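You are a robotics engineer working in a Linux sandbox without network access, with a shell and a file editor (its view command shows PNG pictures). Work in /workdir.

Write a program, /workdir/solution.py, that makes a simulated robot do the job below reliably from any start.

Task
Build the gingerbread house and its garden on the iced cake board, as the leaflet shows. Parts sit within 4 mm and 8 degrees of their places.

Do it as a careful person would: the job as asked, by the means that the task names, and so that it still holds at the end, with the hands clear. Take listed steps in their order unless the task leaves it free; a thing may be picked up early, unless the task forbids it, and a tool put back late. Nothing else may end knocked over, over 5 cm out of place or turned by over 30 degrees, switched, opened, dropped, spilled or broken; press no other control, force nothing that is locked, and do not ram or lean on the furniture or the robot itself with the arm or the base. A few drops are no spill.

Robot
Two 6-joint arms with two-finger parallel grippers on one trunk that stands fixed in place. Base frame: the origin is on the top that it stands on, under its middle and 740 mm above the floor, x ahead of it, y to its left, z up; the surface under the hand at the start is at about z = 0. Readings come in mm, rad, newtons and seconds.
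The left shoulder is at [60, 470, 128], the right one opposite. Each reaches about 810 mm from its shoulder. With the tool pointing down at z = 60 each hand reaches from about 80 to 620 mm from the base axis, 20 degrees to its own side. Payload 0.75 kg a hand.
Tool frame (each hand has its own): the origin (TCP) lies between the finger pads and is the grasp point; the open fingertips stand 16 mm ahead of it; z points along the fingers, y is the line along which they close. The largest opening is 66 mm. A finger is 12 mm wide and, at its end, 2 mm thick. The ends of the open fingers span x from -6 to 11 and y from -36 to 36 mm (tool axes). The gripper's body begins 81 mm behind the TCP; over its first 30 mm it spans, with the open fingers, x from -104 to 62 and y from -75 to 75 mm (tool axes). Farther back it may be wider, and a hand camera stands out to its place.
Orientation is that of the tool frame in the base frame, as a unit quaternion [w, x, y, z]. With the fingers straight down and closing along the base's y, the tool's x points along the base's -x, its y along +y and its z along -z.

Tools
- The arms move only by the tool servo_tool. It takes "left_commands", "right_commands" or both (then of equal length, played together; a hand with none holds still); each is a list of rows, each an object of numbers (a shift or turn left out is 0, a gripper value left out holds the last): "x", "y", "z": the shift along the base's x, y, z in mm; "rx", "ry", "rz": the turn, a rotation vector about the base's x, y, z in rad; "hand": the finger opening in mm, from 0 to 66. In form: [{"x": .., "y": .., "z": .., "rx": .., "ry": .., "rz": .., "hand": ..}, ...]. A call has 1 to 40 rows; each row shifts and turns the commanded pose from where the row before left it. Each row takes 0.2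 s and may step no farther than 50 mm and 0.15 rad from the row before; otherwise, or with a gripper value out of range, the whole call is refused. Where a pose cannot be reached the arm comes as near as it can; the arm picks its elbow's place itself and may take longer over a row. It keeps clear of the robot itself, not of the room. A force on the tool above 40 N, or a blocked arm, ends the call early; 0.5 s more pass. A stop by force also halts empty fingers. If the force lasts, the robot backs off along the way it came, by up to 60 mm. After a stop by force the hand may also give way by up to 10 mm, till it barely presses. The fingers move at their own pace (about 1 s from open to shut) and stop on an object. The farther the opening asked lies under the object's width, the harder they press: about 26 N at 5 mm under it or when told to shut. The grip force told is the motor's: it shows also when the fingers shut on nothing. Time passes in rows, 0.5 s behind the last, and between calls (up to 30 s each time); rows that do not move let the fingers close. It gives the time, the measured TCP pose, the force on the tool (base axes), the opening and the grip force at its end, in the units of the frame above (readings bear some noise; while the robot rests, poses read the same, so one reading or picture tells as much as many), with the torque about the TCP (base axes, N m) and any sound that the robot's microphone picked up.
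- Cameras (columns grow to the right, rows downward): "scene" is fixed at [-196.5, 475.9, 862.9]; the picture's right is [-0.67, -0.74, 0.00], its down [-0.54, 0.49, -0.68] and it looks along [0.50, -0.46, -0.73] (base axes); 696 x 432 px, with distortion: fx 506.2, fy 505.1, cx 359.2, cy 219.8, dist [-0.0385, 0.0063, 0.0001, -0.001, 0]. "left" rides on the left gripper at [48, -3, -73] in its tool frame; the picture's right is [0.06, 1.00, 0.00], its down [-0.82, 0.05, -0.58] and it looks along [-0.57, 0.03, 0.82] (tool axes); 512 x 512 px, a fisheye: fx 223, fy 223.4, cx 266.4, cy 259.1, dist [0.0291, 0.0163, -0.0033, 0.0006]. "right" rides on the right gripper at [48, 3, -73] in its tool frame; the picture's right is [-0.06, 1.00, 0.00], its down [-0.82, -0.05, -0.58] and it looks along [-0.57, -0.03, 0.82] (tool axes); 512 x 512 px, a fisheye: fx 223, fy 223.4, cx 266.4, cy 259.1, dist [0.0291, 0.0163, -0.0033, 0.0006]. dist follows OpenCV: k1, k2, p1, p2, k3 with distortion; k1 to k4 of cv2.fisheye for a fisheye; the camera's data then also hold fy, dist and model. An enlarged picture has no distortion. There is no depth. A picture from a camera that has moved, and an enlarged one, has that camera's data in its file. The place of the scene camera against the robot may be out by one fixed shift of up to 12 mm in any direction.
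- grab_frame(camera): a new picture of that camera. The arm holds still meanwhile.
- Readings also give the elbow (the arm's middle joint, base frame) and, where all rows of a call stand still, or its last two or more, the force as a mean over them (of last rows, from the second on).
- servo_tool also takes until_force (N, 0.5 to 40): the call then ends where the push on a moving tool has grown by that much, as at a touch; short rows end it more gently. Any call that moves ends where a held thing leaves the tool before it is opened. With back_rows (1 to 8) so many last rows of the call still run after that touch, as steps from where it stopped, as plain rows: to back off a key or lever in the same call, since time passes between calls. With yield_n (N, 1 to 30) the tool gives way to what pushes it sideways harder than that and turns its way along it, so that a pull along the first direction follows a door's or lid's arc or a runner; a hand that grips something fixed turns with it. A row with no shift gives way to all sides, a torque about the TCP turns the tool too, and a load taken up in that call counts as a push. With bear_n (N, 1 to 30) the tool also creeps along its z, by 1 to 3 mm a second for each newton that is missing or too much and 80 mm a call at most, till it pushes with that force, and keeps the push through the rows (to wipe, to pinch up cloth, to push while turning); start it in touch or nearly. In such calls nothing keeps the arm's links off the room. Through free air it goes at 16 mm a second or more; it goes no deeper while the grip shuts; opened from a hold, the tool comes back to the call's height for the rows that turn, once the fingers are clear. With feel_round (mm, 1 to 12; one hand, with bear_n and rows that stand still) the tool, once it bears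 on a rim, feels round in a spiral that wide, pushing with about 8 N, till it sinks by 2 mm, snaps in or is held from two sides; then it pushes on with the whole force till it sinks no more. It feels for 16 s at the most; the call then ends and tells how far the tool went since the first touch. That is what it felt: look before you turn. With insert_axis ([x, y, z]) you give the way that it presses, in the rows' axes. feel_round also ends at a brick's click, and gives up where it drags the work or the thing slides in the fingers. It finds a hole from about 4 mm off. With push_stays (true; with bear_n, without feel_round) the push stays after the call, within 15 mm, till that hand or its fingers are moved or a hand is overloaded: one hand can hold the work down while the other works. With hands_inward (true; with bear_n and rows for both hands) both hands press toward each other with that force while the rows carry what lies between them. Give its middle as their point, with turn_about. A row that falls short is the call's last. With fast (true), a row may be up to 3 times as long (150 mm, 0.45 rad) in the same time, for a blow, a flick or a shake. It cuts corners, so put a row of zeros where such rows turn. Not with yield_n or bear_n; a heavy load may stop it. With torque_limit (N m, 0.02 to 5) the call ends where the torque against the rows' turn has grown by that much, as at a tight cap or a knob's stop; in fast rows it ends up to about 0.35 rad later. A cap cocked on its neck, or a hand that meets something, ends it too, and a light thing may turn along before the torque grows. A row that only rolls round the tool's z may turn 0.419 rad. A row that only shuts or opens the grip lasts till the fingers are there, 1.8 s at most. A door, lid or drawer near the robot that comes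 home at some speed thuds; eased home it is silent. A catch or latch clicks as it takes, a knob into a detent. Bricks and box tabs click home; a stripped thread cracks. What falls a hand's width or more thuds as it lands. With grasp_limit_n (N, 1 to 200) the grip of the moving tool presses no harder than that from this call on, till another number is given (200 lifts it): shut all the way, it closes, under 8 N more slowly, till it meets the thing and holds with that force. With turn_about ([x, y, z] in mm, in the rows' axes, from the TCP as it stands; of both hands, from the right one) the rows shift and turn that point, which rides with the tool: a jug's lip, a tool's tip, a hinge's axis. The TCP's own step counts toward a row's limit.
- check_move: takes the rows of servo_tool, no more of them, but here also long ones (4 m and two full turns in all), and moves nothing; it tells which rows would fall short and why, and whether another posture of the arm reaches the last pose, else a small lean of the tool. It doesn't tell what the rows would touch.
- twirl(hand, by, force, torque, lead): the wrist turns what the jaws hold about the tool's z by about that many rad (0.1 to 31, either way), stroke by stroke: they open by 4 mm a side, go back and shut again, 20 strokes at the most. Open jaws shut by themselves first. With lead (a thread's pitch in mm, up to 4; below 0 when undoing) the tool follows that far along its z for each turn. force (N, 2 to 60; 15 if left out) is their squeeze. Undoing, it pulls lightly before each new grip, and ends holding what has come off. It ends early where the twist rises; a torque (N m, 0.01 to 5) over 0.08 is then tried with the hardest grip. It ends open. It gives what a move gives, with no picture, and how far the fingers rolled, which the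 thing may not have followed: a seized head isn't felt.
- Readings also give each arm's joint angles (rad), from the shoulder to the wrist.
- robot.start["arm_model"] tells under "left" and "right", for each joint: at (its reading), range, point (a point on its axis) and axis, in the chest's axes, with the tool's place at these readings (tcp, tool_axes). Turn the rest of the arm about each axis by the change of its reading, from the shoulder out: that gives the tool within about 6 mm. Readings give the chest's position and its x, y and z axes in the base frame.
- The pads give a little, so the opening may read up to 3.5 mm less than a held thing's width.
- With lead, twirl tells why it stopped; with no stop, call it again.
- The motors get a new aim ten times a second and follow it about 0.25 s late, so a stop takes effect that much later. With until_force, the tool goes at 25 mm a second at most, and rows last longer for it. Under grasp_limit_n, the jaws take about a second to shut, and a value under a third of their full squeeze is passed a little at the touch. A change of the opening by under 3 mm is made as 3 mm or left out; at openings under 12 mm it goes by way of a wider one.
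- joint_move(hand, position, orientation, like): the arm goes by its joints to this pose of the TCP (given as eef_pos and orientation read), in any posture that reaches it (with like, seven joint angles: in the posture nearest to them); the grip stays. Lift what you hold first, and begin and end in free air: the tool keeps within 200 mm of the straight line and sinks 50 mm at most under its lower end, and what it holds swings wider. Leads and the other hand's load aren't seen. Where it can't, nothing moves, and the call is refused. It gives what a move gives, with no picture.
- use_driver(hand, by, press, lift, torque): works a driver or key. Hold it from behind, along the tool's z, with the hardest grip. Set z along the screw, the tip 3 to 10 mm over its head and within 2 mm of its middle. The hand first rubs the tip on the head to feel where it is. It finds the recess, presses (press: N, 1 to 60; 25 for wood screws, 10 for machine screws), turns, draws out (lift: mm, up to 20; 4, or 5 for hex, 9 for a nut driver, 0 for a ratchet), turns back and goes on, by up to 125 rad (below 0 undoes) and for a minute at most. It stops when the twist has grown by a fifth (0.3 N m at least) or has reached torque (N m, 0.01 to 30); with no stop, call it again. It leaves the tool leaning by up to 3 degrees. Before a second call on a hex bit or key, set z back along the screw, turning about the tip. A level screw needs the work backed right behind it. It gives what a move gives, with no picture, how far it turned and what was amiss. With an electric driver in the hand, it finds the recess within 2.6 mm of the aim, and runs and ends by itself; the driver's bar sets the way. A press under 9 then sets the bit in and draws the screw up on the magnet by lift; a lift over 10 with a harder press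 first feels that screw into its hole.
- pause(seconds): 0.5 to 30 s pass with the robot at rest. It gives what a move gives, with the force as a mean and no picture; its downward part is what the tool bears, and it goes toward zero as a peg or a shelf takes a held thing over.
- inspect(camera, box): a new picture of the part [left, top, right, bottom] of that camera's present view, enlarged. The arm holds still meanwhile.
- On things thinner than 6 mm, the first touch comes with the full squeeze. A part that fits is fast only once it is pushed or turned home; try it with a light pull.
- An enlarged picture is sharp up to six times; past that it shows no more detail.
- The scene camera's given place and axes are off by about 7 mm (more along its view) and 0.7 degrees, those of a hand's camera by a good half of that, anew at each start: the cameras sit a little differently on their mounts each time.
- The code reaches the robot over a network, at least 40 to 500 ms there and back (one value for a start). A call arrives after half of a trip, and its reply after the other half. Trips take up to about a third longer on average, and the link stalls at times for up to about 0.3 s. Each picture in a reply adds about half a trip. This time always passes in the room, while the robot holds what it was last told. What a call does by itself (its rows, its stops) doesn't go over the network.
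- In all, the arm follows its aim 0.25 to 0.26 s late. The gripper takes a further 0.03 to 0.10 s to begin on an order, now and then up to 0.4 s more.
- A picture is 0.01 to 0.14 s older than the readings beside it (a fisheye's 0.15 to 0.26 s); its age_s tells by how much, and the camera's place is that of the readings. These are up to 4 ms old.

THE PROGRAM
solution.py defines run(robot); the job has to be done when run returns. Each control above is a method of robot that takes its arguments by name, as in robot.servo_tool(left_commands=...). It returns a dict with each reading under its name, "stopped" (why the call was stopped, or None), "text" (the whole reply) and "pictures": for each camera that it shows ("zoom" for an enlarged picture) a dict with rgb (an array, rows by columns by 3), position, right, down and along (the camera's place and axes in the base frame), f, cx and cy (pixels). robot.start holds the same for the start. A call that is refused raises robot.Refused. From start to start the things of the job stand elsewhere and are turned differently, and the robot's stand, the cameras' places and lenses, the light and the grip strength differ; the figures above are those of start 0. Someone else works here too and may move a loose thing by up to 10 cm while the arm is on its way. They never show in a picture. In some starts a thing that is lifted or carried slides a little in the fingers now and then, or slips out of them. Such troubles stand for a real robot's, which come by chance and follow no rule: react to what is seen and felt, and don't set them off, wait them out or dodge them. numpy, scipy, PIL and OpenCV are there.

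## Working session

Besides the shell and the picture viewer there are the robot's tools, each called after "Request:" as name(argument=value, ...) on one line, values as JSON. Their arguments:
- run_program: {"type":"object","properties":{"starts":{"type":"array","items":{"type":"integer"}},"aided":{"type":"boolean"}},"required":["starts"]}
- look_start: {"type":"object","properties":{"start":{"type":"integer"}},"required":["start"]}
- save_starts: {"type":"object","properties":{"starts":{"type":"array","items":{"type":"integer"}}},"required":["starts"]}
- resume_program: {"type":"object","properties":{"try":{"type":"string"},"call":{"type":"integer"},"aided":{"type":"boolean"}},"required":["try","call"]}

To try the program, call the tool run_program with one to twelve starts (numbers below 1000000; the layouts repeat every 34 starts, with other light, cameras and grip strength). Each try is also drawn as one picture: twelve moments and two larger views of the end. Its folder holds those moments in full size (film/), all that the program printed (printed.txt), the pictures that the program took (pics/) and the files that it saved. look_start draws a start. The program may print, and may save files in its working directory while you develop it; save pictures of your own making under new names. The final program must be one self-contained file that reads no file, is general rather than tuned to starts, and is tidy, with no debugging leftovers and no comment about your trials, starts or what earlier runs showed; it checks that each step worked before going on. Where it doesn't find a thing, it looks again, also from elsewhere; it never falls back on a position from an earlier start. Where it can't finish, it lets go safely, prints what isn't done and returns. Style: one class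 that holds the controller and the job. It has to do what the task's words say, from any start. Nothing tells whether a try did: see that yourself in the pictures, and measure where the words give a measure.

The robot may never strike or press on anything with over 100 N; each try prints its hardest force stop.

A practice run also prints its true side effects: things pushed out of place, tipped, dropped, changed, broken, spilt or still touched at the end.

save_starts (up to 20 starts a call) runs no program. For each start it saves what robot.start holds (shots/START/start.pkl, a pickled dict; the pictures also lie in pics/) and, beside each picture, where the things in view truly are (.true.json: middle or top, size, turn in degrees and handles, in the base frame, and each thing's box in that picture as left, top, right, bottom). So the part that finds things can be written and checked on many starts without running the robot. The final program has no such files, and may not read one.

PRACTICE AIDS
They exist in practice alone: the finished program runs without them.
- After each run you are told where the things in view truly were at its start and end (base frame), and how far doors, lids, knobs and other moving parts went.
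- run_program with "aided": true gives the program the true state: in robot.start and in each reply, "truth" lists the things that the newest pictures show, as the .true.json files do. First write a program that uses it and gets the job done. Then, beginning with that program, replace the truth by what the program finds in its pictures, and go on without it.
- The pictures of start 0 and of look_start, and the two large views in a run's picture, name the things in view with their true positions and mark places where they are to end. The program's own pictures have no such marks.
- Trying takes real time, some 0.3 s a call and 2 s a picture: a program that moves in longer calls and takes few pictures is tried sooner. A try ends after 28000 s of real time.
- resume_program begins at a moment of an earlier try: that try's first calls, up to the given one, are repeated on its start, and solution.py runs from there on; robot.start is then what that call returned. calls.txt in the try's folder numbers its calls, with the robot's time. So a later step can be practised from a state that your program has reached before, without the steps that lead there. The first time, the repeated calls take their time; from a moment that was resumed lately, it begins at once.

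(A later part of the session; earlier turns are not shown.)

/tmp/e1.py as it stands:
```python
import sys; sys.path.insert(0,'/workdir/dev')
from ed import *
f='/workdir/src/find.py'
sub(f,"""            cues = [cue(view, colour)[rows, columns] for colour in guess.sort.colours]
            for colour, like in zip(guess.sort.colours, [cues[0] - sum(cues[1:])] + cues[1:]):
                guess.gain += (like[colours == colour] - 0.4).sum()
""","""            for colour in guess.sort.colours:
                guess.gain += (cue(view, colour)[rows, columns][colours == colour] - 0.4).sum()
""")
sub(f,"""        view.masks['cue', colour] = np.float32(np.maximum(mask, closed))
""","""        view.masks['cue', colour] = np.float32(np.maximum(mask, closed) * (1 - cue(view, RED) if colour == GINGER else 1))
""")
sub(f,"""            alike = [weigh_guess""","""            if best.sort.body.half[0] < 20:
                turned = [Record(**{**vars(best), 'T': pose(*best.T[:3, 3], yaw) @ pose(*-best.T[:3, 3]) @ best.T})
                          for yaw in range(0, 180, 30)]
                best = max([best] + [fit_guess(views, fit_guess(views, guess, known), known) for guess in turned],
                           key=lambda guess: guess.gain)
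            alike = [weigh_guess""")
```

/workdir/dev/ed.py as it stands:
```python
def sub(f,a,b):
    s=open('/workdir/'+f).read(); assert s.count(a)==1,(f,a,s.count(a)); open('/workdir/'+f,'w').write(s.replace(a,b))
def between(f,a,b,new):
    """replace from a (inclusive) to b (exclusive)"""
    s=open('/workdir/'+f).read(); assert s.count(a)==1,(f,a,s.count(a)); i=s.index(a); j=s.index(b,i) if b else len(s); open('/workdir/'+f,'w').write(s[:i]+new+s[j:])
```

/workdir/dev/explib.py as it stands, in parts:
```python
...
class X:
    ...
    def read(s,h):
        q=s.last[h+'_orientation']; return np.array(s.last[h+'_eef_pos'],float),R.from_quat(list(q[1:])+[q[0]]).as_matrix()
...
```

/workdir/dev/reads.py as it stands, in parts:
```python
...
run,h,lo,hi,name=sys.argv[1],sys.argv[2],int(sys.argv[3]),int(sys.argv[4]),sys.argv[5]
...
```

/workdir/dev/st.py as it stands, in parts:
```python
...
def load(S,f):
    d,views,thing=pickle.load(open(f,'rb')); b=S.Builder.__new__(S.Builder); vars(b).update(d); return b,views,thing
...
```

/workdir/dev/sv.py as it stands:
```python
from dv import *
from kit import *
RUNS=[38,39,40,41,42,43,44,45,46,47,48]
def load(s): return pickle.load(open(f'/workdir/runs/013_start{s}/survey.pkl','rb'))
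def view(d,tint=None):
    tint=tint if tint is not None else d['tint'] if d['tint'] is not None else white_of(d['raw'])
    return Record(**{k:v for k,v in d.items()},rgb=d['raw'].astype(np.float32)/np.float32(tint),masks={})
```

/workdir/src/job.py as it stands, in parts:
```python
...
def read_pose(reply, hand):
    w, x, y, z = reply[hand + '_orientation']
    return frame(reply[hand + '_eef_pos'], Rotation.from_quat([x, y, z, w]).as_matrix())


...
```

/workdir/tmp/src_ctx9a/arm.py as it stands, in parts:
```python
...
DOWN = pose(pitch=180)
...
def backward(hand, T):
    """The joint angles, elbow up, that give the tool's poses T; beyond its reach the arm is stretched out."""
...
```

```bash
cd /workdir && sed -i "s#f='/workdir/src/find.py'#f='src/find.py'#" /tmp/e1.py && python3 /tmp/e1.py; cd dev; R=/workdir/runs; (timeout 560 python3 surveys.py $R/018_start68/survey82.pkl $R/018_start69/survey73.pkl $R/018_start72/survey74.pkl $R/018_start75/survey77.pkl > /tmp/s1.txt 2>&1 &  timeout 560 python3 surveys.py $R/018_start79/survey74.pkl $R/018_start80/survey74.pkl $R/018_start81/survey78.pkl $R/018_start87/survey75.pkl > /tmp/s2.txt 2>&1; wait); cat /tmp/s1.txt /tmp/s2.txt
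```

```text
68 82 17/17 33s chimney ? [ 249. -241.   28.] yaw-114 up1.00 g1762; lollipop ? [ 294. -444.   47.] yaw101 up1.00 g174
69 73 17/17 35s roof 7mm 2deg up1.00 g11671; doorway gable 7mm 0deg up1.00 g3952; pointed tree 7mm -9deg up1.00 g1204; chimney ? [ 147. -195.   17.] yaw-14 up1.00 g1775; cane 8mm -2deg up1.00 g388; lollipop ? [ 291. -392.   46.] yaw89 up1.00 g244
72 74 17/17 35s door 2mm 10deg up1.00 g546; chimney ? [ 204. -256.   29.] yaw37 up1.00 g1787; lollipop ? [ 286. -396.   46.] yaw96 up1.00 g236
75 77 17/17 35s chimney ? [ 161. -151.   23.] yaw107 up0.97 g1636; door 3mm 9deg up1.00 g445; lollipop ? [ 287. -395.   46.] yaw93 up1.00 g158
79 74 17/17 35s chimney ? [ 124. -153.   17.] yaw-82 up1.00 g1007
80 74 17/17 34s roof 7mm 1deg up0.99 g10877; chimney ? [ 119. -220.   17.] yaw89 up1.00 g1493; lollipop ? [ 278. -444.   47.] yaw89 up1.00 g238
81 78 17/17 34s roof 8mm 1deg up1.00 g11218; window gable 7mm 0deg up1.00 g5214; doorway gable 7mm 1deg up1.00 g4076; wall 8mm 1deg up1.00 g3417; chimney 4mm -4deg up1.00 g1747; cane 8mm 5deg up1.00 g405
87 75 17/17 35s roof 8mm -0deg up1.00 g12677; window gable 8mm -1deg up1.00 g4383; doorway gable 9mm -0deg up1.00 g5462; wall 9mm -0deg up1.00 g3661; wall 8mm -0deg up1.00 g3611; chimney ? [ 121. -259.   18.] yaw-110 up1.00 g1755; lollipop ? [ 285. -445.   47.] yaw88 up1.00 g223
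```

```bash
cd /workdir && cp -r src tmp/src_ctx10a; cat dev/noway.py; cd dev; R=/workdir/runs; (timeout 560 python3 surveys.py $R/017_start44/survey76.pkl $R/017_start45/survey74.pkl $R/017_start46/survey74.pkl $R/017_start47/survey75.pkl $R/017_start48/survey75.pkl $R/017_start49/survey74.pkl $R/017_start50/survey80.pkl $R/017_start51/survey80.pkl > /tmp/s1.txt 2>&1 &) ; ls $R/018_start81/noway*; timeout 200 python3 noway.py $R/018_start81/noway677.pkl
```

```text
from dv import *
from job import *
for f in sys.argv[1:]:
    d=pickle.load(open(f,'rb')); h=d['hand']
    def bodies(q):
        fr=links(h,q+d['off'][:6]); return hand_at(fr[6],d['width'])+[placed(FOREARM_BODY,fr[2])]+([placed(d['load'].body,fr[6]@d['load'].T)] if d['load'] else [])
    for q in (d['a'],d['b']):
        print(forward(h,q)[:3,3].round(),[(k,j,round(c,1),t.T[:3,3].round()) for k,b in enumerate(bodies(q)) for j,t in enumerate(d['things']) for c in [clearance([b],[t],30)] if c<20])
        print([round(clearance(bodies(lifted(q,z)),d['things'],40),1) for z in range(0,120,10)])
    for m in (14,7,3):
        t=time.time(); w=find_way(h,d['a'],d['b'],bodies,d['things'],m); print(m,w and len(w),'%.1fs'%(time.time()-t))
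/workdir/runs/018_start81/noway427.pkl
/workdir/runs/018_start81/noway677.pkl
[ 132. -225.  116.] []
[np.float64(40.0), np.float64(40.0), np.float64(40.0), np.float64(40.0), np.float64(35.5), np.float64(30.4), np.float64(25.2), np.float64(20.1), np.float64(15.0), np.float64(10.0), np.float64(5.0), np.float64(-0.0)]
[ 330. -385.  265.] []
[np.float64(40.0), np.float64(40.0), np.float64(40.0), np.float64(40.0), np.float64(40.0), np.float64(40.0), np.float64(39.8), np.float64(38.0), np.float64(36.3), np.float64(34.6), np.float64(32.8), np.float64(31.1)]
14 2 0.3s
7 2 0.2s
3 2 0.2s
```

```bash
cd /workdir && grep -n -E "ROUTE|PLACED|TROUBLE|DOWN|EXAMINED|grasped" runs/018_start69/log.txt | cut -c1-220 | head -60
```

```text
70:[73 210s] ROUTE window gable [('left', array([ 0.,  0., 92.]), array([-0.26,  0.  , -0.97]))] 0.27805302198732074
84:[86 235s] grasped 5.5 7.0 [-0.24 -0.21 -1.59] [ 0.07  0.12 -0.24]
128:[123 288s] DOWN 0 True height 17.1 top 17.1
156:[146 315s] DOWN 1 True height 5.0 top 5.0
191:[177 351s] DOWN 2 True height 0.9 top 1.0
195:[182 358s] PLACED window gable attempt 2 True miss 0.42 mm 0.28 deg
196:[182 358s] ROUTE doorway gable [('left', array([ 0.,  0., 92.]), array([ 0.,  0., -1.]))] 0.002176044610292527
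210:[195 374s] grasped 5.2 7.0 [0.24 0.16 0.86] [-0.06 -0.34  0.19]
251:[230 443s] DOWN 0 True height 4.7 top 5.0
272:[246 464s] DOWN 1 True height 3.6 top 4.0
293:[262 485s] DOWN 2 True height 5.3 top 5.4
320:[284 517s] DOWN 3 True height 5.1 top 5.4
341:[300 539s] DOWN 4 True height 5.7 top 5.8
363:[317 564s] DOWN 5 True height 6.2 top 6.7
388:[337 595s] DOWN 6 True height 5.8 top 6.0
389:[338 599s] TROUBLE doorway gable the doorway gable does not go in
402:[342 604s] ROUTE doorway gable [('left', array([ 1., -0., 93.]), array([ 0.19,  0.  , -0.98]))] 1.5832824161715189
448:[383 684s] DOWN 0 True height 0.5 top 0.8
452:[388 692s] PLACED doorway gable attempt 0 True miss 0.88 mm 0.22 deg
453:[388 700s] ROUTE wall [('left', array([52.,  0., 46.]), array([-0.5 ,  0.  , -0.87]))] 11.600048323973821
467:[401 723s] grasped 5.2 7.0 [-0.27  0.36  1.31] [-0.06 -0.19 -0.06]
535:[456 816s] DOWN 0 True height 1.2 top 1.3
541:[461 825s] PLACED wall attempt 0 True miss 1.21 mm 0.67 deg
542:[461 826s] ROUTE wall [('left', array([ 0.,  0., 46.]), array([ 0.,  0., -1.]))] 1.1909457361313949
556:[474 845s] grasped 5.2 7.0 [-0.02 -0.53  0.82] [0.06 0.1  0.04]
618:[522 924s] DOWN 0 True height 2.7 top 2.8
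645:[540 963s] DOWN 1 True height 1.9 top 1.9
651:[545 972s] PLACED wall attempt 1 True miss 1.31 mm 0.56 deg
652:[545 973s] ROUTE door [('right', array([ 0.,  0., 31.]), array([-0.26,  0.  , -0.97]))] 0.34947318454686266
670:[562 996s] grasped 5.5 7.0 [0.17 0.51 1.03] [-0.03 -0.02 -0.05]
730:[618 1089s] DOWN 0 True height 0.2 top 0.3
734:[623 1095s] PLACED door attempt 0 True miss 1.33 mm 0.95 deg
735:[623 1102s] ROUTE roof [('left', array([-0.,  0., 14.]), array([ 0.22, -0.13, -0.97])), ('right', array([-50.,  28.,   3.]), array([ 0.97, -0.26, -0.  ])), ('left', array([ 0.,  0., 16.]), array([-0.  , -0.87, -0.5 ]
751:[638 1128s] grasped 15.5 17.4 [ 0.34  0.22 -0.38] [ 0.1  -0.12 -0.34]
774:[658 1175s] grasped 5.9 7.0 [-0.18 -1.03  0.65] [ 0.07 -0.23 -0.17]
802:[685 1223s] grasped 16.3 17.4 [ 0.2  -0.16 -1.41] [-0.48 -0.01 -0.13]
848:[720 1308s] DOWN 0 True height 4.7 top 8.7
876:[739 1346s] DOWN 1 True height 5.5 top 8.9
920:[776 1404s] DOWN 2 True height 7.8 top 15.2
945:[794 1435s] DOWN 3 True height 33.9 top 36.6
979:[821 1484s] DOWN 4 True height 3.6 top 8.6
1013:[852 1530s] TROUBLE roof a part has slipped out of the fingers
1103:[980 2018s] ROUTE roof [('left', array([ 0.,  0., 14.]), array([-0.  , -0.26, -0.97])), ('right', array([25., 28.,  3.]), array([-0.5 , -0.87, -0.  ])), ('left', array([ 0.,  0., 16.]), array([ 0.75, -0.43, -0.5 ]))
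1116:[991 2039s] grasped 15.5 17.4 [0.51 0.29 0.39] [-0.27  0.2   0.08]
1139:[1010 2071s] grasped 5.9 7.0 [ 0.18 -0.71  1.4 ] [-0.12  0.09 -0.03]
1159:[1029 2099s] grasped 16.6 17.4 [-0.02 -0.1   0.16] [ 0.08 -0.42 -0.01]
1187:[1052 2175s] TROUBLE roof a move was stopped: out of reach
1202:[1059 2194s] ROUTE roof [('left', array([ 1., -1., 16.]), array([ 0.65, -0.23, -0.73])), ('right', array([-13., -35.,   3.]), array([0.71, 0.71, 0.  ])), ('left', array([ 0.,  0., 16.]), array([-0.  , -0.87, -0.5 ])
1224:[1078 2239s] grasped 5.5 7.0 [-0.62 -0.37  0.32] [-0.05 -0.03  0.14]
1243:[1096 2278s] grasped 16.6 17.4 [ 0.33  0.45 -0.69] [-0.19  0.22  0.05]
1253:[1108 2316s] TROUBLE roof the roof has swung round in the hand
1263:[1108 2317s] ROUTE roof [('left', array([ 0., -0., 16.]), array([ 0.01, -0.67, -0.74])), ('right', array([-50.,  28.,   3.]), array([ 0.87, -0.5 , -0.  ]))] 20.249098843610223
1281:[1123 2371s] grasped 5.5 7.0 [ 0.13  0.01 -0.55] [0.38 0.17 0.13]
1335:[1169 2509s] DOWN 0 True height 25.3 top 40.1
1353:[1183 2546s] TROUBLE roof a move was stopped: stopped in row 9 (right hand): the held thing left the tool; the commanded pose is now the measured one
1363:[1185 2550s] TROUBLE roof a part has slipped out of the fingers
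1458:[1326 3060s] ROUTE roof [('right', array([ 0.,  0., 14.]), array([-0.26,  0.  , -0.97]))] 4.023583282658164
1462:[1331 3079s] TROUBLE roof the roof is not where it was
```

```bash
cd /workdir && sed -n '96,128p;215,275p' runs/018_start69/log.txt | cut -c1-200; grep CAL runs/018_start*/log.txt | cut -c1-220
```

```text
[98 259s]   see l board q0.90 ['252/281 0.38'] moved [-0.4 -0.1 -0. ] [ 0.  0. -0.] 
[98 259s]   see r board q0.98 ['187/229 0.30'] moved [-0.2  0.4  0. ] [-0.  0.  0.] 
[98 260s]   see lr window gable q0.80 ['150/172 0.14', '292/312 0.17'] moved [-0. -0.  0.] [-0.  0. -0.] err [-0.7 -0.3 -0.4] 0.0
[98 260s]   app 11.90 lost 0.0 [-2.48  2.21  0.  ] [-0.01  0.58 -0.01] None
[99 262s]   app -0.10 lost 0.0 [ 0.68 -0.28 -0.  ] [-0.49 -0.08  0.14] [14.7, -17.1, 3.0]
[101 264s]   squash 0.930 width 5.5 of 7.0
[101 264s]   see l board q0.97 ['283/292 0.50'] moved [0.1 0.  0. ] [ 0. -0. -0.] 
[101 264s]   see r board q0.98 ['216/242 0.31'] moved [0. 0. 0.] [-0.  0. -0.] 
[101 264s]   see lr window gable q0.79 ['145/159 0.15', '310/331 0.12'] moved [ 0.2  0.1 -0. ] [ 0.1 -0.1 -0. ] err [-0.6  0.1 -0.2] -0.1
[101 264s]   app 7.09 lost 0.0 [ 0.65 -0.13 -0.  ] [-0.47  0.04  0.08] None
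[102 266s]   app 1.38 lost 0.0 [ 0.81 -0.55 -0.  ] [-0.47  0.04  0.12] [14.0, -17.4, 3.2]
[103 267s]   app 0.46 lost 0.0 [ 0.87 -0.26 -0.  ] [-0.13 -0.33 -0.22] [3.8, -3.1, -3.1]
[104 268s]   app 0.56 lost 0.5 [ 0.86 -0.27 -0.  ] [-0.13 -0.31 -0.05] [0.5, -1.5, 0.5]
[105 269s]   app 0.75 lost 1.2 [-1.65  0.13  0.  ] [ 0.1  -0.05  0.09] [-12.8, 13.0, -4.3]
[106 270s]   app 0.74 lost 1.8 [-0.42  0.41  0.  ] [ 0.03 -0.13  0.02] [0.9, -0.3, -3.0]
[107 271s]   app -2.85 lost 0.0 [ 1.66 -0.78 -0.  ] [-0.29 -0.28  0.14] [15.8, -16.8, 2.7]
[108 273s]   app 8.13 lost 0.0 [-2.3   0.46  0.01] [ 0.08  0.28 -0.14] [-5.2, 5.8, -7.1]
[109 274s]   app 1.72 lost 0.0 [ 0.86 -0.1  -0.  ] [-0.23 -0.01  0.26] [5.4, -6.9, -3.0]
[110 275s]   app 1.82 lost 1.0 [ 0.49 -0.71 -0.  ] [-0.23 -0.03  0.1 ] [0.2, -1.8, -1.4]
[111 276s]   app 0.51 lost 0.6 [-0.96  0.81  0.  ] [-0.15  0.06  0.1 ] [-14.5, 15.6, -5.1]
[112 276s]   app -0.60 lost 0.0 [ 0.29  0.98 -0.  ] [-0.05 -0.19  0.06] [11.1, -13.0, 2.0]
[113 277s]   app -4.48 lost 0.0 [ 1.01 -1.58 -0.  ] [-0.31 -0.46 -0.04] [15.9, -18.7, 1.9]
[114 279s]   app 10.79 lost 0.0 [-1.18 -0.39  0.  ] [-0.24 -0.02 -0.1 ] [-2.1, 3.6, -8.0]
[115 280s]   app 1.39 lost 0.0 [ 0.57  0.22 -0.  ] [-0.23 -0.02 -0.03] [16.8, -18.1, 3.1]
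[116 281s]   app -0.71 lost 0.0 [ 1.18  0.13 -0.  ] [-0.23 -0.19 -0.  ] [14.8, -17.0, 2.8]
[118 284s]   down lost 0.0 h 19.2 [ 1.08 -1.29 -0.  ] [-0.24 -0.02 -0.03] [16.7, -18.9, 2.7]
[119 285s]   down lost 2.7 h 19.7 [ 2.53  0.6  -0.01] [-0.08  0.01  0.14] [-8.5, 10.4, -2.5]
[120 286s]   down lost 3.5 h 18.9 [-1.17  0.27  0.  ] [0.25 0.17 0.21] [-6.7, 7.2, -0.7]
[123 288s]   squash 0.921 width 5.5 of 7.0
[123 288s]   see l board q0.95 ['274/289 0.51'] moved [ 0.1 -0.1  0. ] [-0. -0. -0.] 
[123 288s]   see r board q0.97 ['219/249 0.37'] moved [ 0.1  0.1 -0. ] [0. 0. 0.] 
[123 288s]   see lr window gable q0.79 ['148/167 0.12', '311/335 0.10'] moved [-0.1 -0.4  0.4] [0.1 0.  0. ] err [-0.6 -0.5  0.1] -0.1
[123 288s] DOWN 0 True height 17.1 top 17.1
[200 381s]   down lost 0.0 h 1.6 [-0.28  0.41  0.  ] [ 0.11 -0.16 -0.14] [2.4, 0.2, -8.5]
[200 383s] way left 2 [ 60.  39.  47.   2.  93. -28.]
[202 398s] way right 2 [  88.    9.  126.  -90.   50. -137.]
[206 413s]   squash 0.903 width 5.2 of 7.0
[206 414s]   see lr doorway gable q0.76 ['145/165 0.28', '268/318 0.09'] moved [-0.4  3.6 -2.3] [2.1 0.2 0.1] err [ 0.1 -0.2  0.2] -0.3
[208 415s]   squash 0.897 width 5.2 of 7.0
[208 416s]   see l board q0.95 ['365/403 0.36'] moved [-0.  -0.4  0. ] [-0.   0.   0.1] 
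[208 416s]   see r board q0.95 ['312/313 0.23'] moved [-0.1 -0.1 -0. ] [ 0. -0. -0.] 
[208 416s]   see lr doorway gable q0.74 ['150/166 0.26', '270/323 0.60'] moved [-0.1 -0.1 -0.1] [-0.  0. -0.] err [-0.2  0.1 -0. ] -0.4
[208 416s]   app 9.30 lost 0.0 [ 1.21  0.46 -0.01] [-1.77 -0.33  0.39] None
[209 418s]   app -2.63 lost 0.0 [ 0.53 -4.09  0.  ] [-1.54 -0.58  0.01] [13.3, -23.8, 3.4]
[210 420s]   app 8.15 lost 0.0 [-0.68  0.99  0.  ] [-0.42 -0.23 -0.12] [8.0, -15.6, -0.3]
[211 421s]   app 2.62 lost 0.0 [-0.1   0.65 -0.  ] [-0.1  -0.23 -0.07] [13.0, -22.1, 3.4]
[212 422s]   app 0.37 lost 0.0 [ 0.34 -0.4  -0.  ] [-0.19 -0.15 -0.05] [13.2, -23.0, 4.5]
[214 423s]   squash 0.912 width 5.2 of 7.0
[214 424s]   see l board q0.92 ['351/378 0.38'] moved [ 0. -0. -0.] [-0.  0. -0.] 
[214 424s]   see r board q0.97 ['316/339 0.25'] moved [-0.1  0.   0. ] [-0.  0. -0.] 
[214 424s]   see lr doorway gable q0.78 ['151/169 0.28', '277/323 0.14'] moved [ 0.1 -0.   0.2] [ 0.  -0.1  0.1] err [-0.6 -0.2  0. ] 0.2
[214 424s]   app 7.33 lost 0.0 [ 0.35 -0.4  -0.  ] [-0.22 -0.09 -0.15] None
[215 426s]   app 6.90 lost 2.3 [ 0.08  0.74 -0.  ] [ 0.02 -0.   -0.14] [8.2, -12.6, 1.4]
[216 427s]   app 0.86 lost 0.0 [-0.86  0.06  0.  ] [-0.06  0.08 -0.28] [11.2, -19.5, 3.9]
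[217 428s]   app -2.57 lost 0.0 [ 0.95 -0.78 -0.  ] [-0.3 -0.  -0.1] [12.8, -20.6, 3.1]
[218 429s]   app 12.62 lost 1.8 [ 0.06  0.04 -0.  ] [ 0.02  0.   -0.18] [-11.2, 15.4, -7.1]
[219 430s]   app 3.83 lost 0.0 [-0.8   0.65  0.  ] [ 0.09  0.08 -0.13] [4.5, -8.5, 5.5]
[220 431s]   app 0.05 lost 0.0 [-0.06  0.2   0.  ] [ 0.02 -0.17 -0.11] [10.7, -17.4, 2.4]
[221 432s]   down lost 0.0 h 11.2 [ 0.34 -0.71 -0.  ] [-0.14 -0.17 -0.25] [12.1, -20.6, 3.6]
[222 433s]   down lost 0.0 h 6.7 [ 0.83 -0.61 -0.  ] [-0.14 -0.17 -0.22] [10.0, -15.3, 3.5]
[223 435s]   down lost 1.1 h 6.1 [ 0.61 -0.82 -0.  ] [-0.15 -0.   -0.06] [0.8, -2.8, 3.1]
[224 436s]   down lost 2.1 h 5.4 [-0.26 -0.73  0.  ] [-0.15 -0.01 -0.22] [-6.0, 6.8, 1.3]
[225 437s]   down lost 0.9 h 3.3 [-1.02  0.7   0.  ] [ 0.09  0.08 -0.2 ] [1.8, -2.7, 5.1]
[226 438s]   down lost 1.7 h 2.5 [-1.62  1.58  0.  ] [ 0.57  0.41 -0.19] [7.6, -11.7, 4.3]
[227 440s]   down lost 3.7 h 2.5 [-1.42  1.69  0.  ] [ 0.58  0.41 -0.27] [2.9, -4.5, 3.0]
[230 442s]   squash 0.913 width 5.2 of 7.0
[230 443s]   see l board q0.92 ['311/348 0.36'] moved [ 0.  0. -0.] [-0. -0. -0.] 
[230 443s]   see r board q0.97 ['315/332 0.23'] moved [-0.1 -0.   0. ] [-0.  0. -0.] 
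[230 443s]   see lr doorway gable q0.74 ['150/160 0.29', '269/317 0.18'] moved [-0.4  1.4 -0.6] [ 0.8  0.3 -0.1] err [-0.5  0.1 -0.3] 0.2
[230 443s] DOWN 0 True height 4.7 top 5.0
[231 446s]   app 10.12 lost 0.0 [-1.43  3.63  0.  ] [ 0.5   0.03 -0.3 ] [-7.2, 10.5, -5.7]
[232 447s]   app -0.96 lost 0.0 [-1.04 -0.73  0.  ] [-0.21 -0.24 -0.24] [10.1, -18.4, 3.7]
[234 449s]   squash 0.937 width 5.2 of 7.0
[234 449s]   see l board q0.95 ['336/369 0.36'] moved [ 0. -0. -0.] [-0.  0.  0.] 
[234 449s]   see r board q0.95 ['317/333 0.20'] moved [-0. -0. -0.] [ 0. -0. -0.] 
[234 449s]   see lr doorway gable q0.76 ['134/150 0.49', '301/347 0.19'] moved [-0.3  1.9  0.1] [1.2 0.2 0. ] err [-0.7  0.1 -0.3] 0.2
[234 449s]   app 5.98 lost 0.0 [-0.67 -2.81  0.01] [-1.52 -0.39 -0.24] None
[235 451s]   app -2.40 lost 0.0 [ 0.78 -0.9  -0.  ] [-1.17 -0.39 -0.02] [12.8, -21.3, 3.2]
[236 453s]   app 6.49 lost 0.0 [-0.3 -0.1  0. ] [-0.52 -0.22 -0.05] [0.8, 0.3, -7.2]
[237 454s]   app 1.56 lost 0.0 [-0.16 -0.04  0.  ] [-0.27  0.02 -0.02] [11.3, -19.8, 2.3]
[238 455s]   app -0.64 lost 0.0 [-0.05 -0.43  0.  ] [-0.26  0.01 -0.01] [13.8, -21.6, 2.2]
[239 456s]   down lost 0.0 h 5.6 [-0.34  0.17  0.  ] [-0.09  0.01 -0.07] [9.8, -15.8, 3.8]
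[240 457s]   down lost 0.0 h 3.4 [ 0.84  0.59 -0.  ] [-0.08  0.01 -0.06] [10.4, -15.7, 2.6]
[241 458s]   down lost 0.0 h 1.9 [ 0.75 -0.01 -0.  ] [-0.08  0.01 -0.05] [8.0, -15.8, 4.1]
[242 459s]   down lost 2.1 h 2.0 [-0.97  0.62  0.  ] [ 0.16  0.09 -0.05] [6.4, -12.8, 11.8]
[243 460s]   down lost 4.2 h 2.1 [-0.77  0.93  0.  ] [ 0.33  0.09 -0.04] [6.6, -11.5, 5.8]
[246 463s]   squash 0.902 width 5.2 of 7.0
[246 463s]   see l board q0.96 ['306/340 0.36'] moved [ 0.  0. -0.] [-0.  0. -0.] 
[246 463s]   see r board q0.96 ['316/334 0.21'] moved [-0. -0.  0.] [-0.  0.  0.] 
[246 464s]   see lr doorway gable q0.75 ['146/156 0.22', '277/328 0.19'] moved [-0.6  1.5  0. ] [ 0.8  0.5 -0.1] err [-0.5 -0.1 -0.4] 0.1
[246 464s] DOWN 1 True height 3.6 top 4.0
[247 466s]   app 10.60 lost 0.0 [-1.88  2.53  0.  ] [ 0.08 -0.29  0.  ] [-5.2, 8.3, -6.8]
[248 467s]   app -4.93 lost 0.0 [-0.24 -0.44  0.  ] [-0.37 -0.48 -0.06] [10.8, -18.3, 2.1]
[249 469s]   app 7.45 lost 0.0 [ 0.51  0.31 -0.  ] [-0.35 -0.47 -0.13] [0.2, -1.1, -6.3]
runs/018_start68/log.txt:[28 45s] CAL left 7 [1.03 1.03 0.98] [ 0.4   0.38 -0.26 -0.7  -0.28 -1.69  0.03  0.02 -0.02  0.1 ] [-2.89  3.35 -1.93 -0.19  0.11 -0.24]
runs/018_start68/log.txt:[51 86s] CAL right 7 [0.91 0.89 0.85] [ 0.28  0.38 -0.07 -0.7  -0.65 -2.79 -0.01  0.05 -0.12  0.5 ] [ 6.42 -1.1  -9.93  0.47  0.33 -0.15]
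runs/018_start69/log.txt:[25 42s] CAL left 6 [0.94 0.93 0.87] [ 1.2   0.29 -0.16 -1.74  1.59  2.32  0.    0.1  -0.04 -0.  ] [-0.55  1.5   0.74  0.19  0.23  0.06]
runs/018_start69/log.txt:[46 81s] CAL right 6 [0.84 0.83 0.82] [ 1.07  0.47 -0.47 -1.22 -1.38  2.1  -0.02  0.02 -0.09  0.05] [-1.88  0.72  3.32 -0.02  0.02  0.18]
runs/018_start72/log.txt:[25 45s] CAL left 6 [0.91 0.88 0.81] [ 0.22  0.31 -0.38  0.01 -0.71  2.69 -0.02  0.05  0.02 -0.02] [-0.54 -2.58 -1.06 -0.13 -0.24  0.25]
runs/018_start72/log.txt:[46 87s] CAL right 6 [1.01 0.98 0.91] [-0.43  0.22 -0.13 -0.2   0.28  1.68 -0.02  0.04 -0.15  0.02] [-0.71 -2.12  6.91  0.15  0.36  0.1 ]
runs/018_start75/log.txt:[27 45s] CAL left 7 [1.   0.97 0.93] [-0.86 -0.32  0.15 -0.   -0.2  -4.84  0.03  0.05  0.04  0.02] [-1.96 -5.19  2.16  0.28  0.38 -0.07]
runs/018_start75/log.txt:[48 81s] CAL right 6 [1.12 1.09 1.05] [ 0.64  0.29 -0.34 -1.4  -0.27  0.75 -0.    0.01  0.19  0.13] [ 2.53  4.21 -5.88  0.18  0.47 -0.  ]
runs/018_start79/log.txt:[25 40s] CAL left 6 [1.03 0.97 0.9 ] [-1.02 -0.45  0.14  3.06  0.95  3.59  0.01 -0.03  0.05 -0.28] [-6.82  2.65  3.79  0.16  0.02  0.25]
runs/018_start79/log.txt:[46 76s] CAL right 6 [0.94 0.93 0.89] [ 0.31 -0.13  0.35 -1.62  1.54 -0.52 -0.02  0.17  0.08  0.13] [-0.09  1.7  -1.4   0.12 -0.3  -0.07]
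runs/018_start80/log.txt:[25 44s] CAL left 6 [0.98 0.95 0.91] [-1.1  -0.07  0.16  2.73  1.51  1.14 -0.09  0.07 -0.35 -0.37] [-4.14 -2.84  3.29 -0.47 -0.48 -0.24]
runs/018_start80/log.txt:[46 83s] CAL right 6 [1.15 1.14 1.09] [-1.03 -0.76  0.77  2.28  1.18 -0.79  0.04  0.11  0.33  0.03] [5.65 1.56 1.44 0.2  0.06 0.05]
runs/018_start81/log.txt:[27 46s] CAL left 7 [1.16 1.14 1.08] [ 1.34 -0.18  0.41 -2.86  0.58  0.1   0.02  0.01  0.31  0.25] [ 4.48  0.39 -2.84 -0.31 -0.05 -0.38]
runs/018_start81/log.txt:[50 87s] CAL right 7 [1.02 0.98 0.93] [-0.22  0.   -0.04  2.33 -1.18  4.55 -0.03 -0.02 -0.2   0.21] [-3.68  1.54 -0.05 -0.07  0.13  0.26]
runs/018_start87/log.txt:[25 40s] CAL left 6 [1.02 1.   0.94] [ 0.95  0.23 -0.46 -3.02 -2.29 -2.31 -0.03  0.1   0.31  0.19] [-3.36 -3.29 -0.75 -0.34  0.16  0.2 ]
runs/018_start87/log.txt:[46 76s] CAL right 6 [0.94 0.94 0.92] [-0.02  0.05  0.   -0.73 -0.3   1.03 -0.01  0.02 -0.14  0.13] [-0.18  1.19  2.37  0.58  0.   -0.11]
```

```bash
cd /workdir && cat dev/reads.py; cat > /tmp/relax.py <<'EOF'
import pickle,re,glob,numpy as np,sys
np.set_printoptions(precision=1,suppress=True,linewidth=200)
sys.path[:0]=['/workdir/src']
from job import *
for d in sorted(glob.glob('/workdir/runs/018_start*')):
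    rows=pickle.load(open(d+'/rows.pkl','rb')); L=open(d+'/log.txt').read().split('\n'); out=[]; name=''
    for i,l in enumerate(L):
        if 'ROUTE' in l: name=l.split('ROUTE ')[1].split(' [')[0]
        if ' DOWN ' in l:
            n=int(l[1:].split()[0])
            k=n-1
            while rows[k][0]!='servo_tool': k-=1
            h='left' if 'left_commands' in rows[k][1] else 'right'
            a,b=np.array(rows[k-1][2][h+'_eef_pos']),np.array(rows[k][2][h+'_eef_pos'])
            q=np.degrees(backward(h,read_pose(rows[k][2],h)))
            out.append('%s%s e%.0f dz%.1f h%s'%(h[0],name[:3],q[2],(b-a)[2],l.split('height ')[1].split()[0]))
    print(d[-2:],' | '.join(out))
EOF
python3 /tmp/relax.py; cat /tmp/s1.txt
```

```text
import sys,pickle,numpy as np
np.set_printoptions(precision=1,suppress=True,linewidth=200,legacy='1.25')
run,h,lo,hi,name=sys.argv[1],sys.argv[2],int(sys.argv[3]),int(sys.argv[4]),sys.argv[5]
rows=pickle.load(open(f'runs/{run}/rows.pkl','rb'))
for n in range(lo,hi):
    nm,k,r=rows[n-1]
    if h+'_eef_pos' in r: print(n,np.array(r[h+'_eef_pos']),np.array(r[h+'_orientation'])*100,r[h+'_width'],r[h+'_ft_force'],len(k.get(h+'_commands',[])),np.array([sum(x.get(a,0) for x in k.get(h+'_commands',[])) for a in 'xyz']))
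    elif r.get('truth'): print(n,[(t['centre'],t['yaw'],t['tilt']) for t in r['truth'] if name in t['name']])
68 rwin e123 dz0.0 h0.2 | ldoo e51 dz0.1 h0.2 | rwal e94 dz0.1 h-1.1 | rwal e97 dz0.2 h-0.1 | rdoo e57 dz1.7 h0.4 | lroo e47 dz-0.1 h-0.8 | lroo e45 dz3.3 h16.7 | lroo e44 dz4.7 h26.7 | lroo e47 dz1.1 h0.4 | rchi e90 dz0.2 h-0.7 | rspl e110 dz0.0 h-0.0 | rspl e78 dz0.3 h1.1 | rpoi e114 dz0.4 h32.8 | rpoi e109 dz1.6 h62.7 | rpoi e106 dz1.2 h62.2 | rpoi e109 dz0.9 h32.2 | rpoi e110 dz0.3 h29.1 | rpoi e112 dz0.2 h0.9 | rpoi e74 dz-0.1 h7.4 | rfen e69 dz0.1 h0.5 | rfen e51 dz0.7 h11.5 | rfen e54 dz2.5 h2.9 | rfen e55 dz-0.5 h0.4 | rlol e85 dz-0.1 h0.8 | rcan e57 dz-0.1 h0.2 | rcan e57 dz0.0 h0.3
69 lwin e57 dz0.0 h17.1 | lwin e59 dz4.6 h5.0 | lwin e63 dz1.0 h0.9 | ldoo e56 dz4.5 h4.7 | ldoo e59 dz3.4 h3.6 | ldoo e60 dz5.3 h5.3 | ldoo e62 dz5.2 h5.1 | ldoo e63 dz5.8 h5.7 | ldoo e65 dz6.2 h6.2 | ldoo e68 dz5.5 h5.8 | ldoo e70 dz0.7 h0.5 | lwal e63 dz0.9 h1.2 | lwal e66 dz3.2 h2.7 | lwal e66 dz2.7 h1.9 | rdoo e65 dz-0.1 h0.2 | lroo e48 dz7.6 h4.7 | lroo e46 dz9.2 h5.5 | lroo e44 dz8.9 h7.8 | lroo e57 dz6.3 h33.9 | lroo e52 dz7.3 h3.6 | rroo e60 dz3.7 h25.3
72 lwin e51 dz-0.1 h-0.1 | ldoo e53 dz0.1 h0.1 | lwal e53 dz5.0 h71.5 | lwal e61 dz0.0 h0.4 | lwal e61 dz0.1 h1.4 | rdoo e68 dz0.0 h-1.0 | lroo e88 dz-0.5 h-1.2 | lroo e90 dz0.1 h-0.4 | rchi e50 dz0.2 h2.5 | rchi e54 dz0.3 h0.3 | rspl e81 dz2.1 h2.2 | lspl e102 dz1.1 h2.2 | lspl e99 dz0.5 h0.6 | rpoi e76 dz3.3 h31.6 | rpoi e76 dz2.4 h34.4 | rpoi e77 dz1.5 h33.4 | rpoi e78 dz4.0 h32.5 | rpoi e76 dz2.3 h34.6 | rpoi e78 dz4.2 h32.7 | rpoi e77 dz1.5 h33.5 | rpoi e80 dz1.8 h11.1 | rpoi e81 dz0.8 h8.6 | lpoi e100 dz0.4 h32.2 | lpoi e102 dz0.0 h0.5 | rfen e100 dz-0.1 h0.1 | rfen e50 dz0.1 h0.4 | rlol e104 dz-0.1 h0.8 | rcan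 e83 dz-0.1 h0.1 | rcan e62 dz1.7 h1.6
75 lwin e52 dz0.1 h0.0 | ldoo e71 dz0.1 h0.3 | lwal e69 dz0.1 h0.5 | lwal e47 dz4.7 h49.9 | lwal e56 dz0.9 h1.2 | ldoo e117 dz0.0 h0.2 | lroo e70 dz0.2 h-0.7 | lroo e61 dz-0.3 h13.3 | lroo e62 dz0.3 h0.4 | rchi e65 dz0.0 h-0.9 | rspl e87 dz0.1 h0.3 | rspl e63 dz0.0 h0.6 | rpoi e83 dz0.1 h8.8 | rpoi e59 dz0.9 h9.9 | lfen e88 dz-0.1 h1.3 | lfen e109 dz0.1 h0.2 | rlol e54 dz0.1 h0.8 | lcan e117 dz-0.2 h0.2 | lcan e76 dz0.1 h-0.0
79 lwin e66 dz0.1 h0.0 | ldoo e60 dz0.0 h0.0 | lwal e45 dz0.3 h37.3 | lwal e52 dz0.1 h0.4 | lwal e76 dz0.0 h-2.2 | rdoo e65 dz0.1 h0.2 | lroo e61 dz0.0 h-0.8 | lroo e69 dz-0.6 h0.3 | rchi e54 dz0.2 h-0.4 | rspl e82 dz0.2 h-0.2 | lspl e67 dz-0.1 h0.6 | rpoi e76 dz0.6 h29.3 | rpoi e77 dz0.7 h31.5 | rpoi e82 dz0.8 h29.1 | rpoi e82 dz0.4 h31.7 | rpoi e84 dz0.6 h31.8 | rpoi e87 dz1.0 h9.8 | lpoi e116 dz-0.1 h0.4 | rfen e95 dz0.1 h0.5 | rfen e69 dz-0.8 h5.0 | rfen e57 dz0.1 h0.4 | rlol e79 dz0.0 h0.6 | rcan e80 dz0.1 h0.1 | rcan e59 dz0.0 h0.0
80 lwin e62 dz0.1 h-0.1 | ldoo e64 dz0.1 h0.1 | rwal e71 dz0.1 h-0.7 | lwal e35 dz-8.9 h73.1 | lwal e40 dz-7.3 h55.6 | lwal e49 dz-6.5 h19.0 | lwal e52 dz0.0 h1.1 | rdoo e81 dz0.2 h1.3 | rroo e94 dz0.7 h2.9 | rroo e95 dz-0.4 h-1.0 | lroo e112 dz-0.4 h-2.2 | rchi e71 dz0.2 h0.1 | rspl e94 dz0.2 h-0.1 | rspl e49 dz0.0 h0.5 | rpoi e83 dz0.8 h61.6 | rpoi e87 dz0.5 h29.2 | rpoi e86 dz0.5 h32.0 | rpoi e90 dz0.1 h8.2 | lpoi e100 dz0.0 h32.4 | lpoi e100 dz-0.1 h27.4 | lpoi e95 dz0.0 h0.6 | rfen e109 dz-0.1 h0.7 | rfen e83 dz-0.1 h0.2 | rlol e102 dz0.1 h0.9 | rcan e91 dz0.1 h0.2 | rcan e76 dz0.1 h-0.1
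81 rwin e103 dz-0.1 h0.1 | ldoo e65 dz0.1 h0.1 | lwal e39 dz-3.3 h60.7 | lwal e48 dz0.6 h22.0 | lwal e52 dz4.9 h5.0 | lwal e52 dz0.2 h0.1 | lwal e66 dz0.8 h0.9 | rdoo e50 dz-0.1 h0.9 | lroo e54 dz-0.3 h-0.3 | lroo e51 dz-0.9 h-1.5
87 lwin e58 dz-0.1 h-0.1 | ldoo e56 dz-0.1 h0.1 | rwal e71 dz3.1 h2.6 | rwal e72 dz1.0 h0.1 | lwal e55 dz0.1 h0.6 | rdoo e84 dz1.2 h1.8 | rroo e130 dz0.2 h-0.4 | lroo e77 dz0.1 h5.2 | lroo e75 dz0.9 h13.3 | lroo e78 dz1.2 h-1.3 | rchi e71 dz0.6 h-1.8 | rspl e94 dz0.1 h-0.1 | rspl e52 dz-2.6 h12.7 | rspl e53 dz0.1 h0.4 | rpoi e87 dz0.6 h29.0 | rpoi e89 dz0.3 h9.2 | rpoi e38 dz-1.8 h62.6 | rpoi e46 dz-0.2 h29.8 | rpoi e48 dz0.0 h32.3 | rpoi e55 dz0.0 h0.7 | rfen e108 dz0.7 h0.8 | rfen e61 dz3.4 h3.5 | rfen e61 dz1.0 h1.1 | rlol e103 dz0.0 h0.5 | rcan e94 dz1.2 h1.2 | rcan e80 dz1.4 h1.3
44 76 17/17 34s chimney ? [ 124. -144.   21.] yaw13 up1.00 g912; lollipop ? [ 282. -395.   48.] yaw92 up1.00 g257
```

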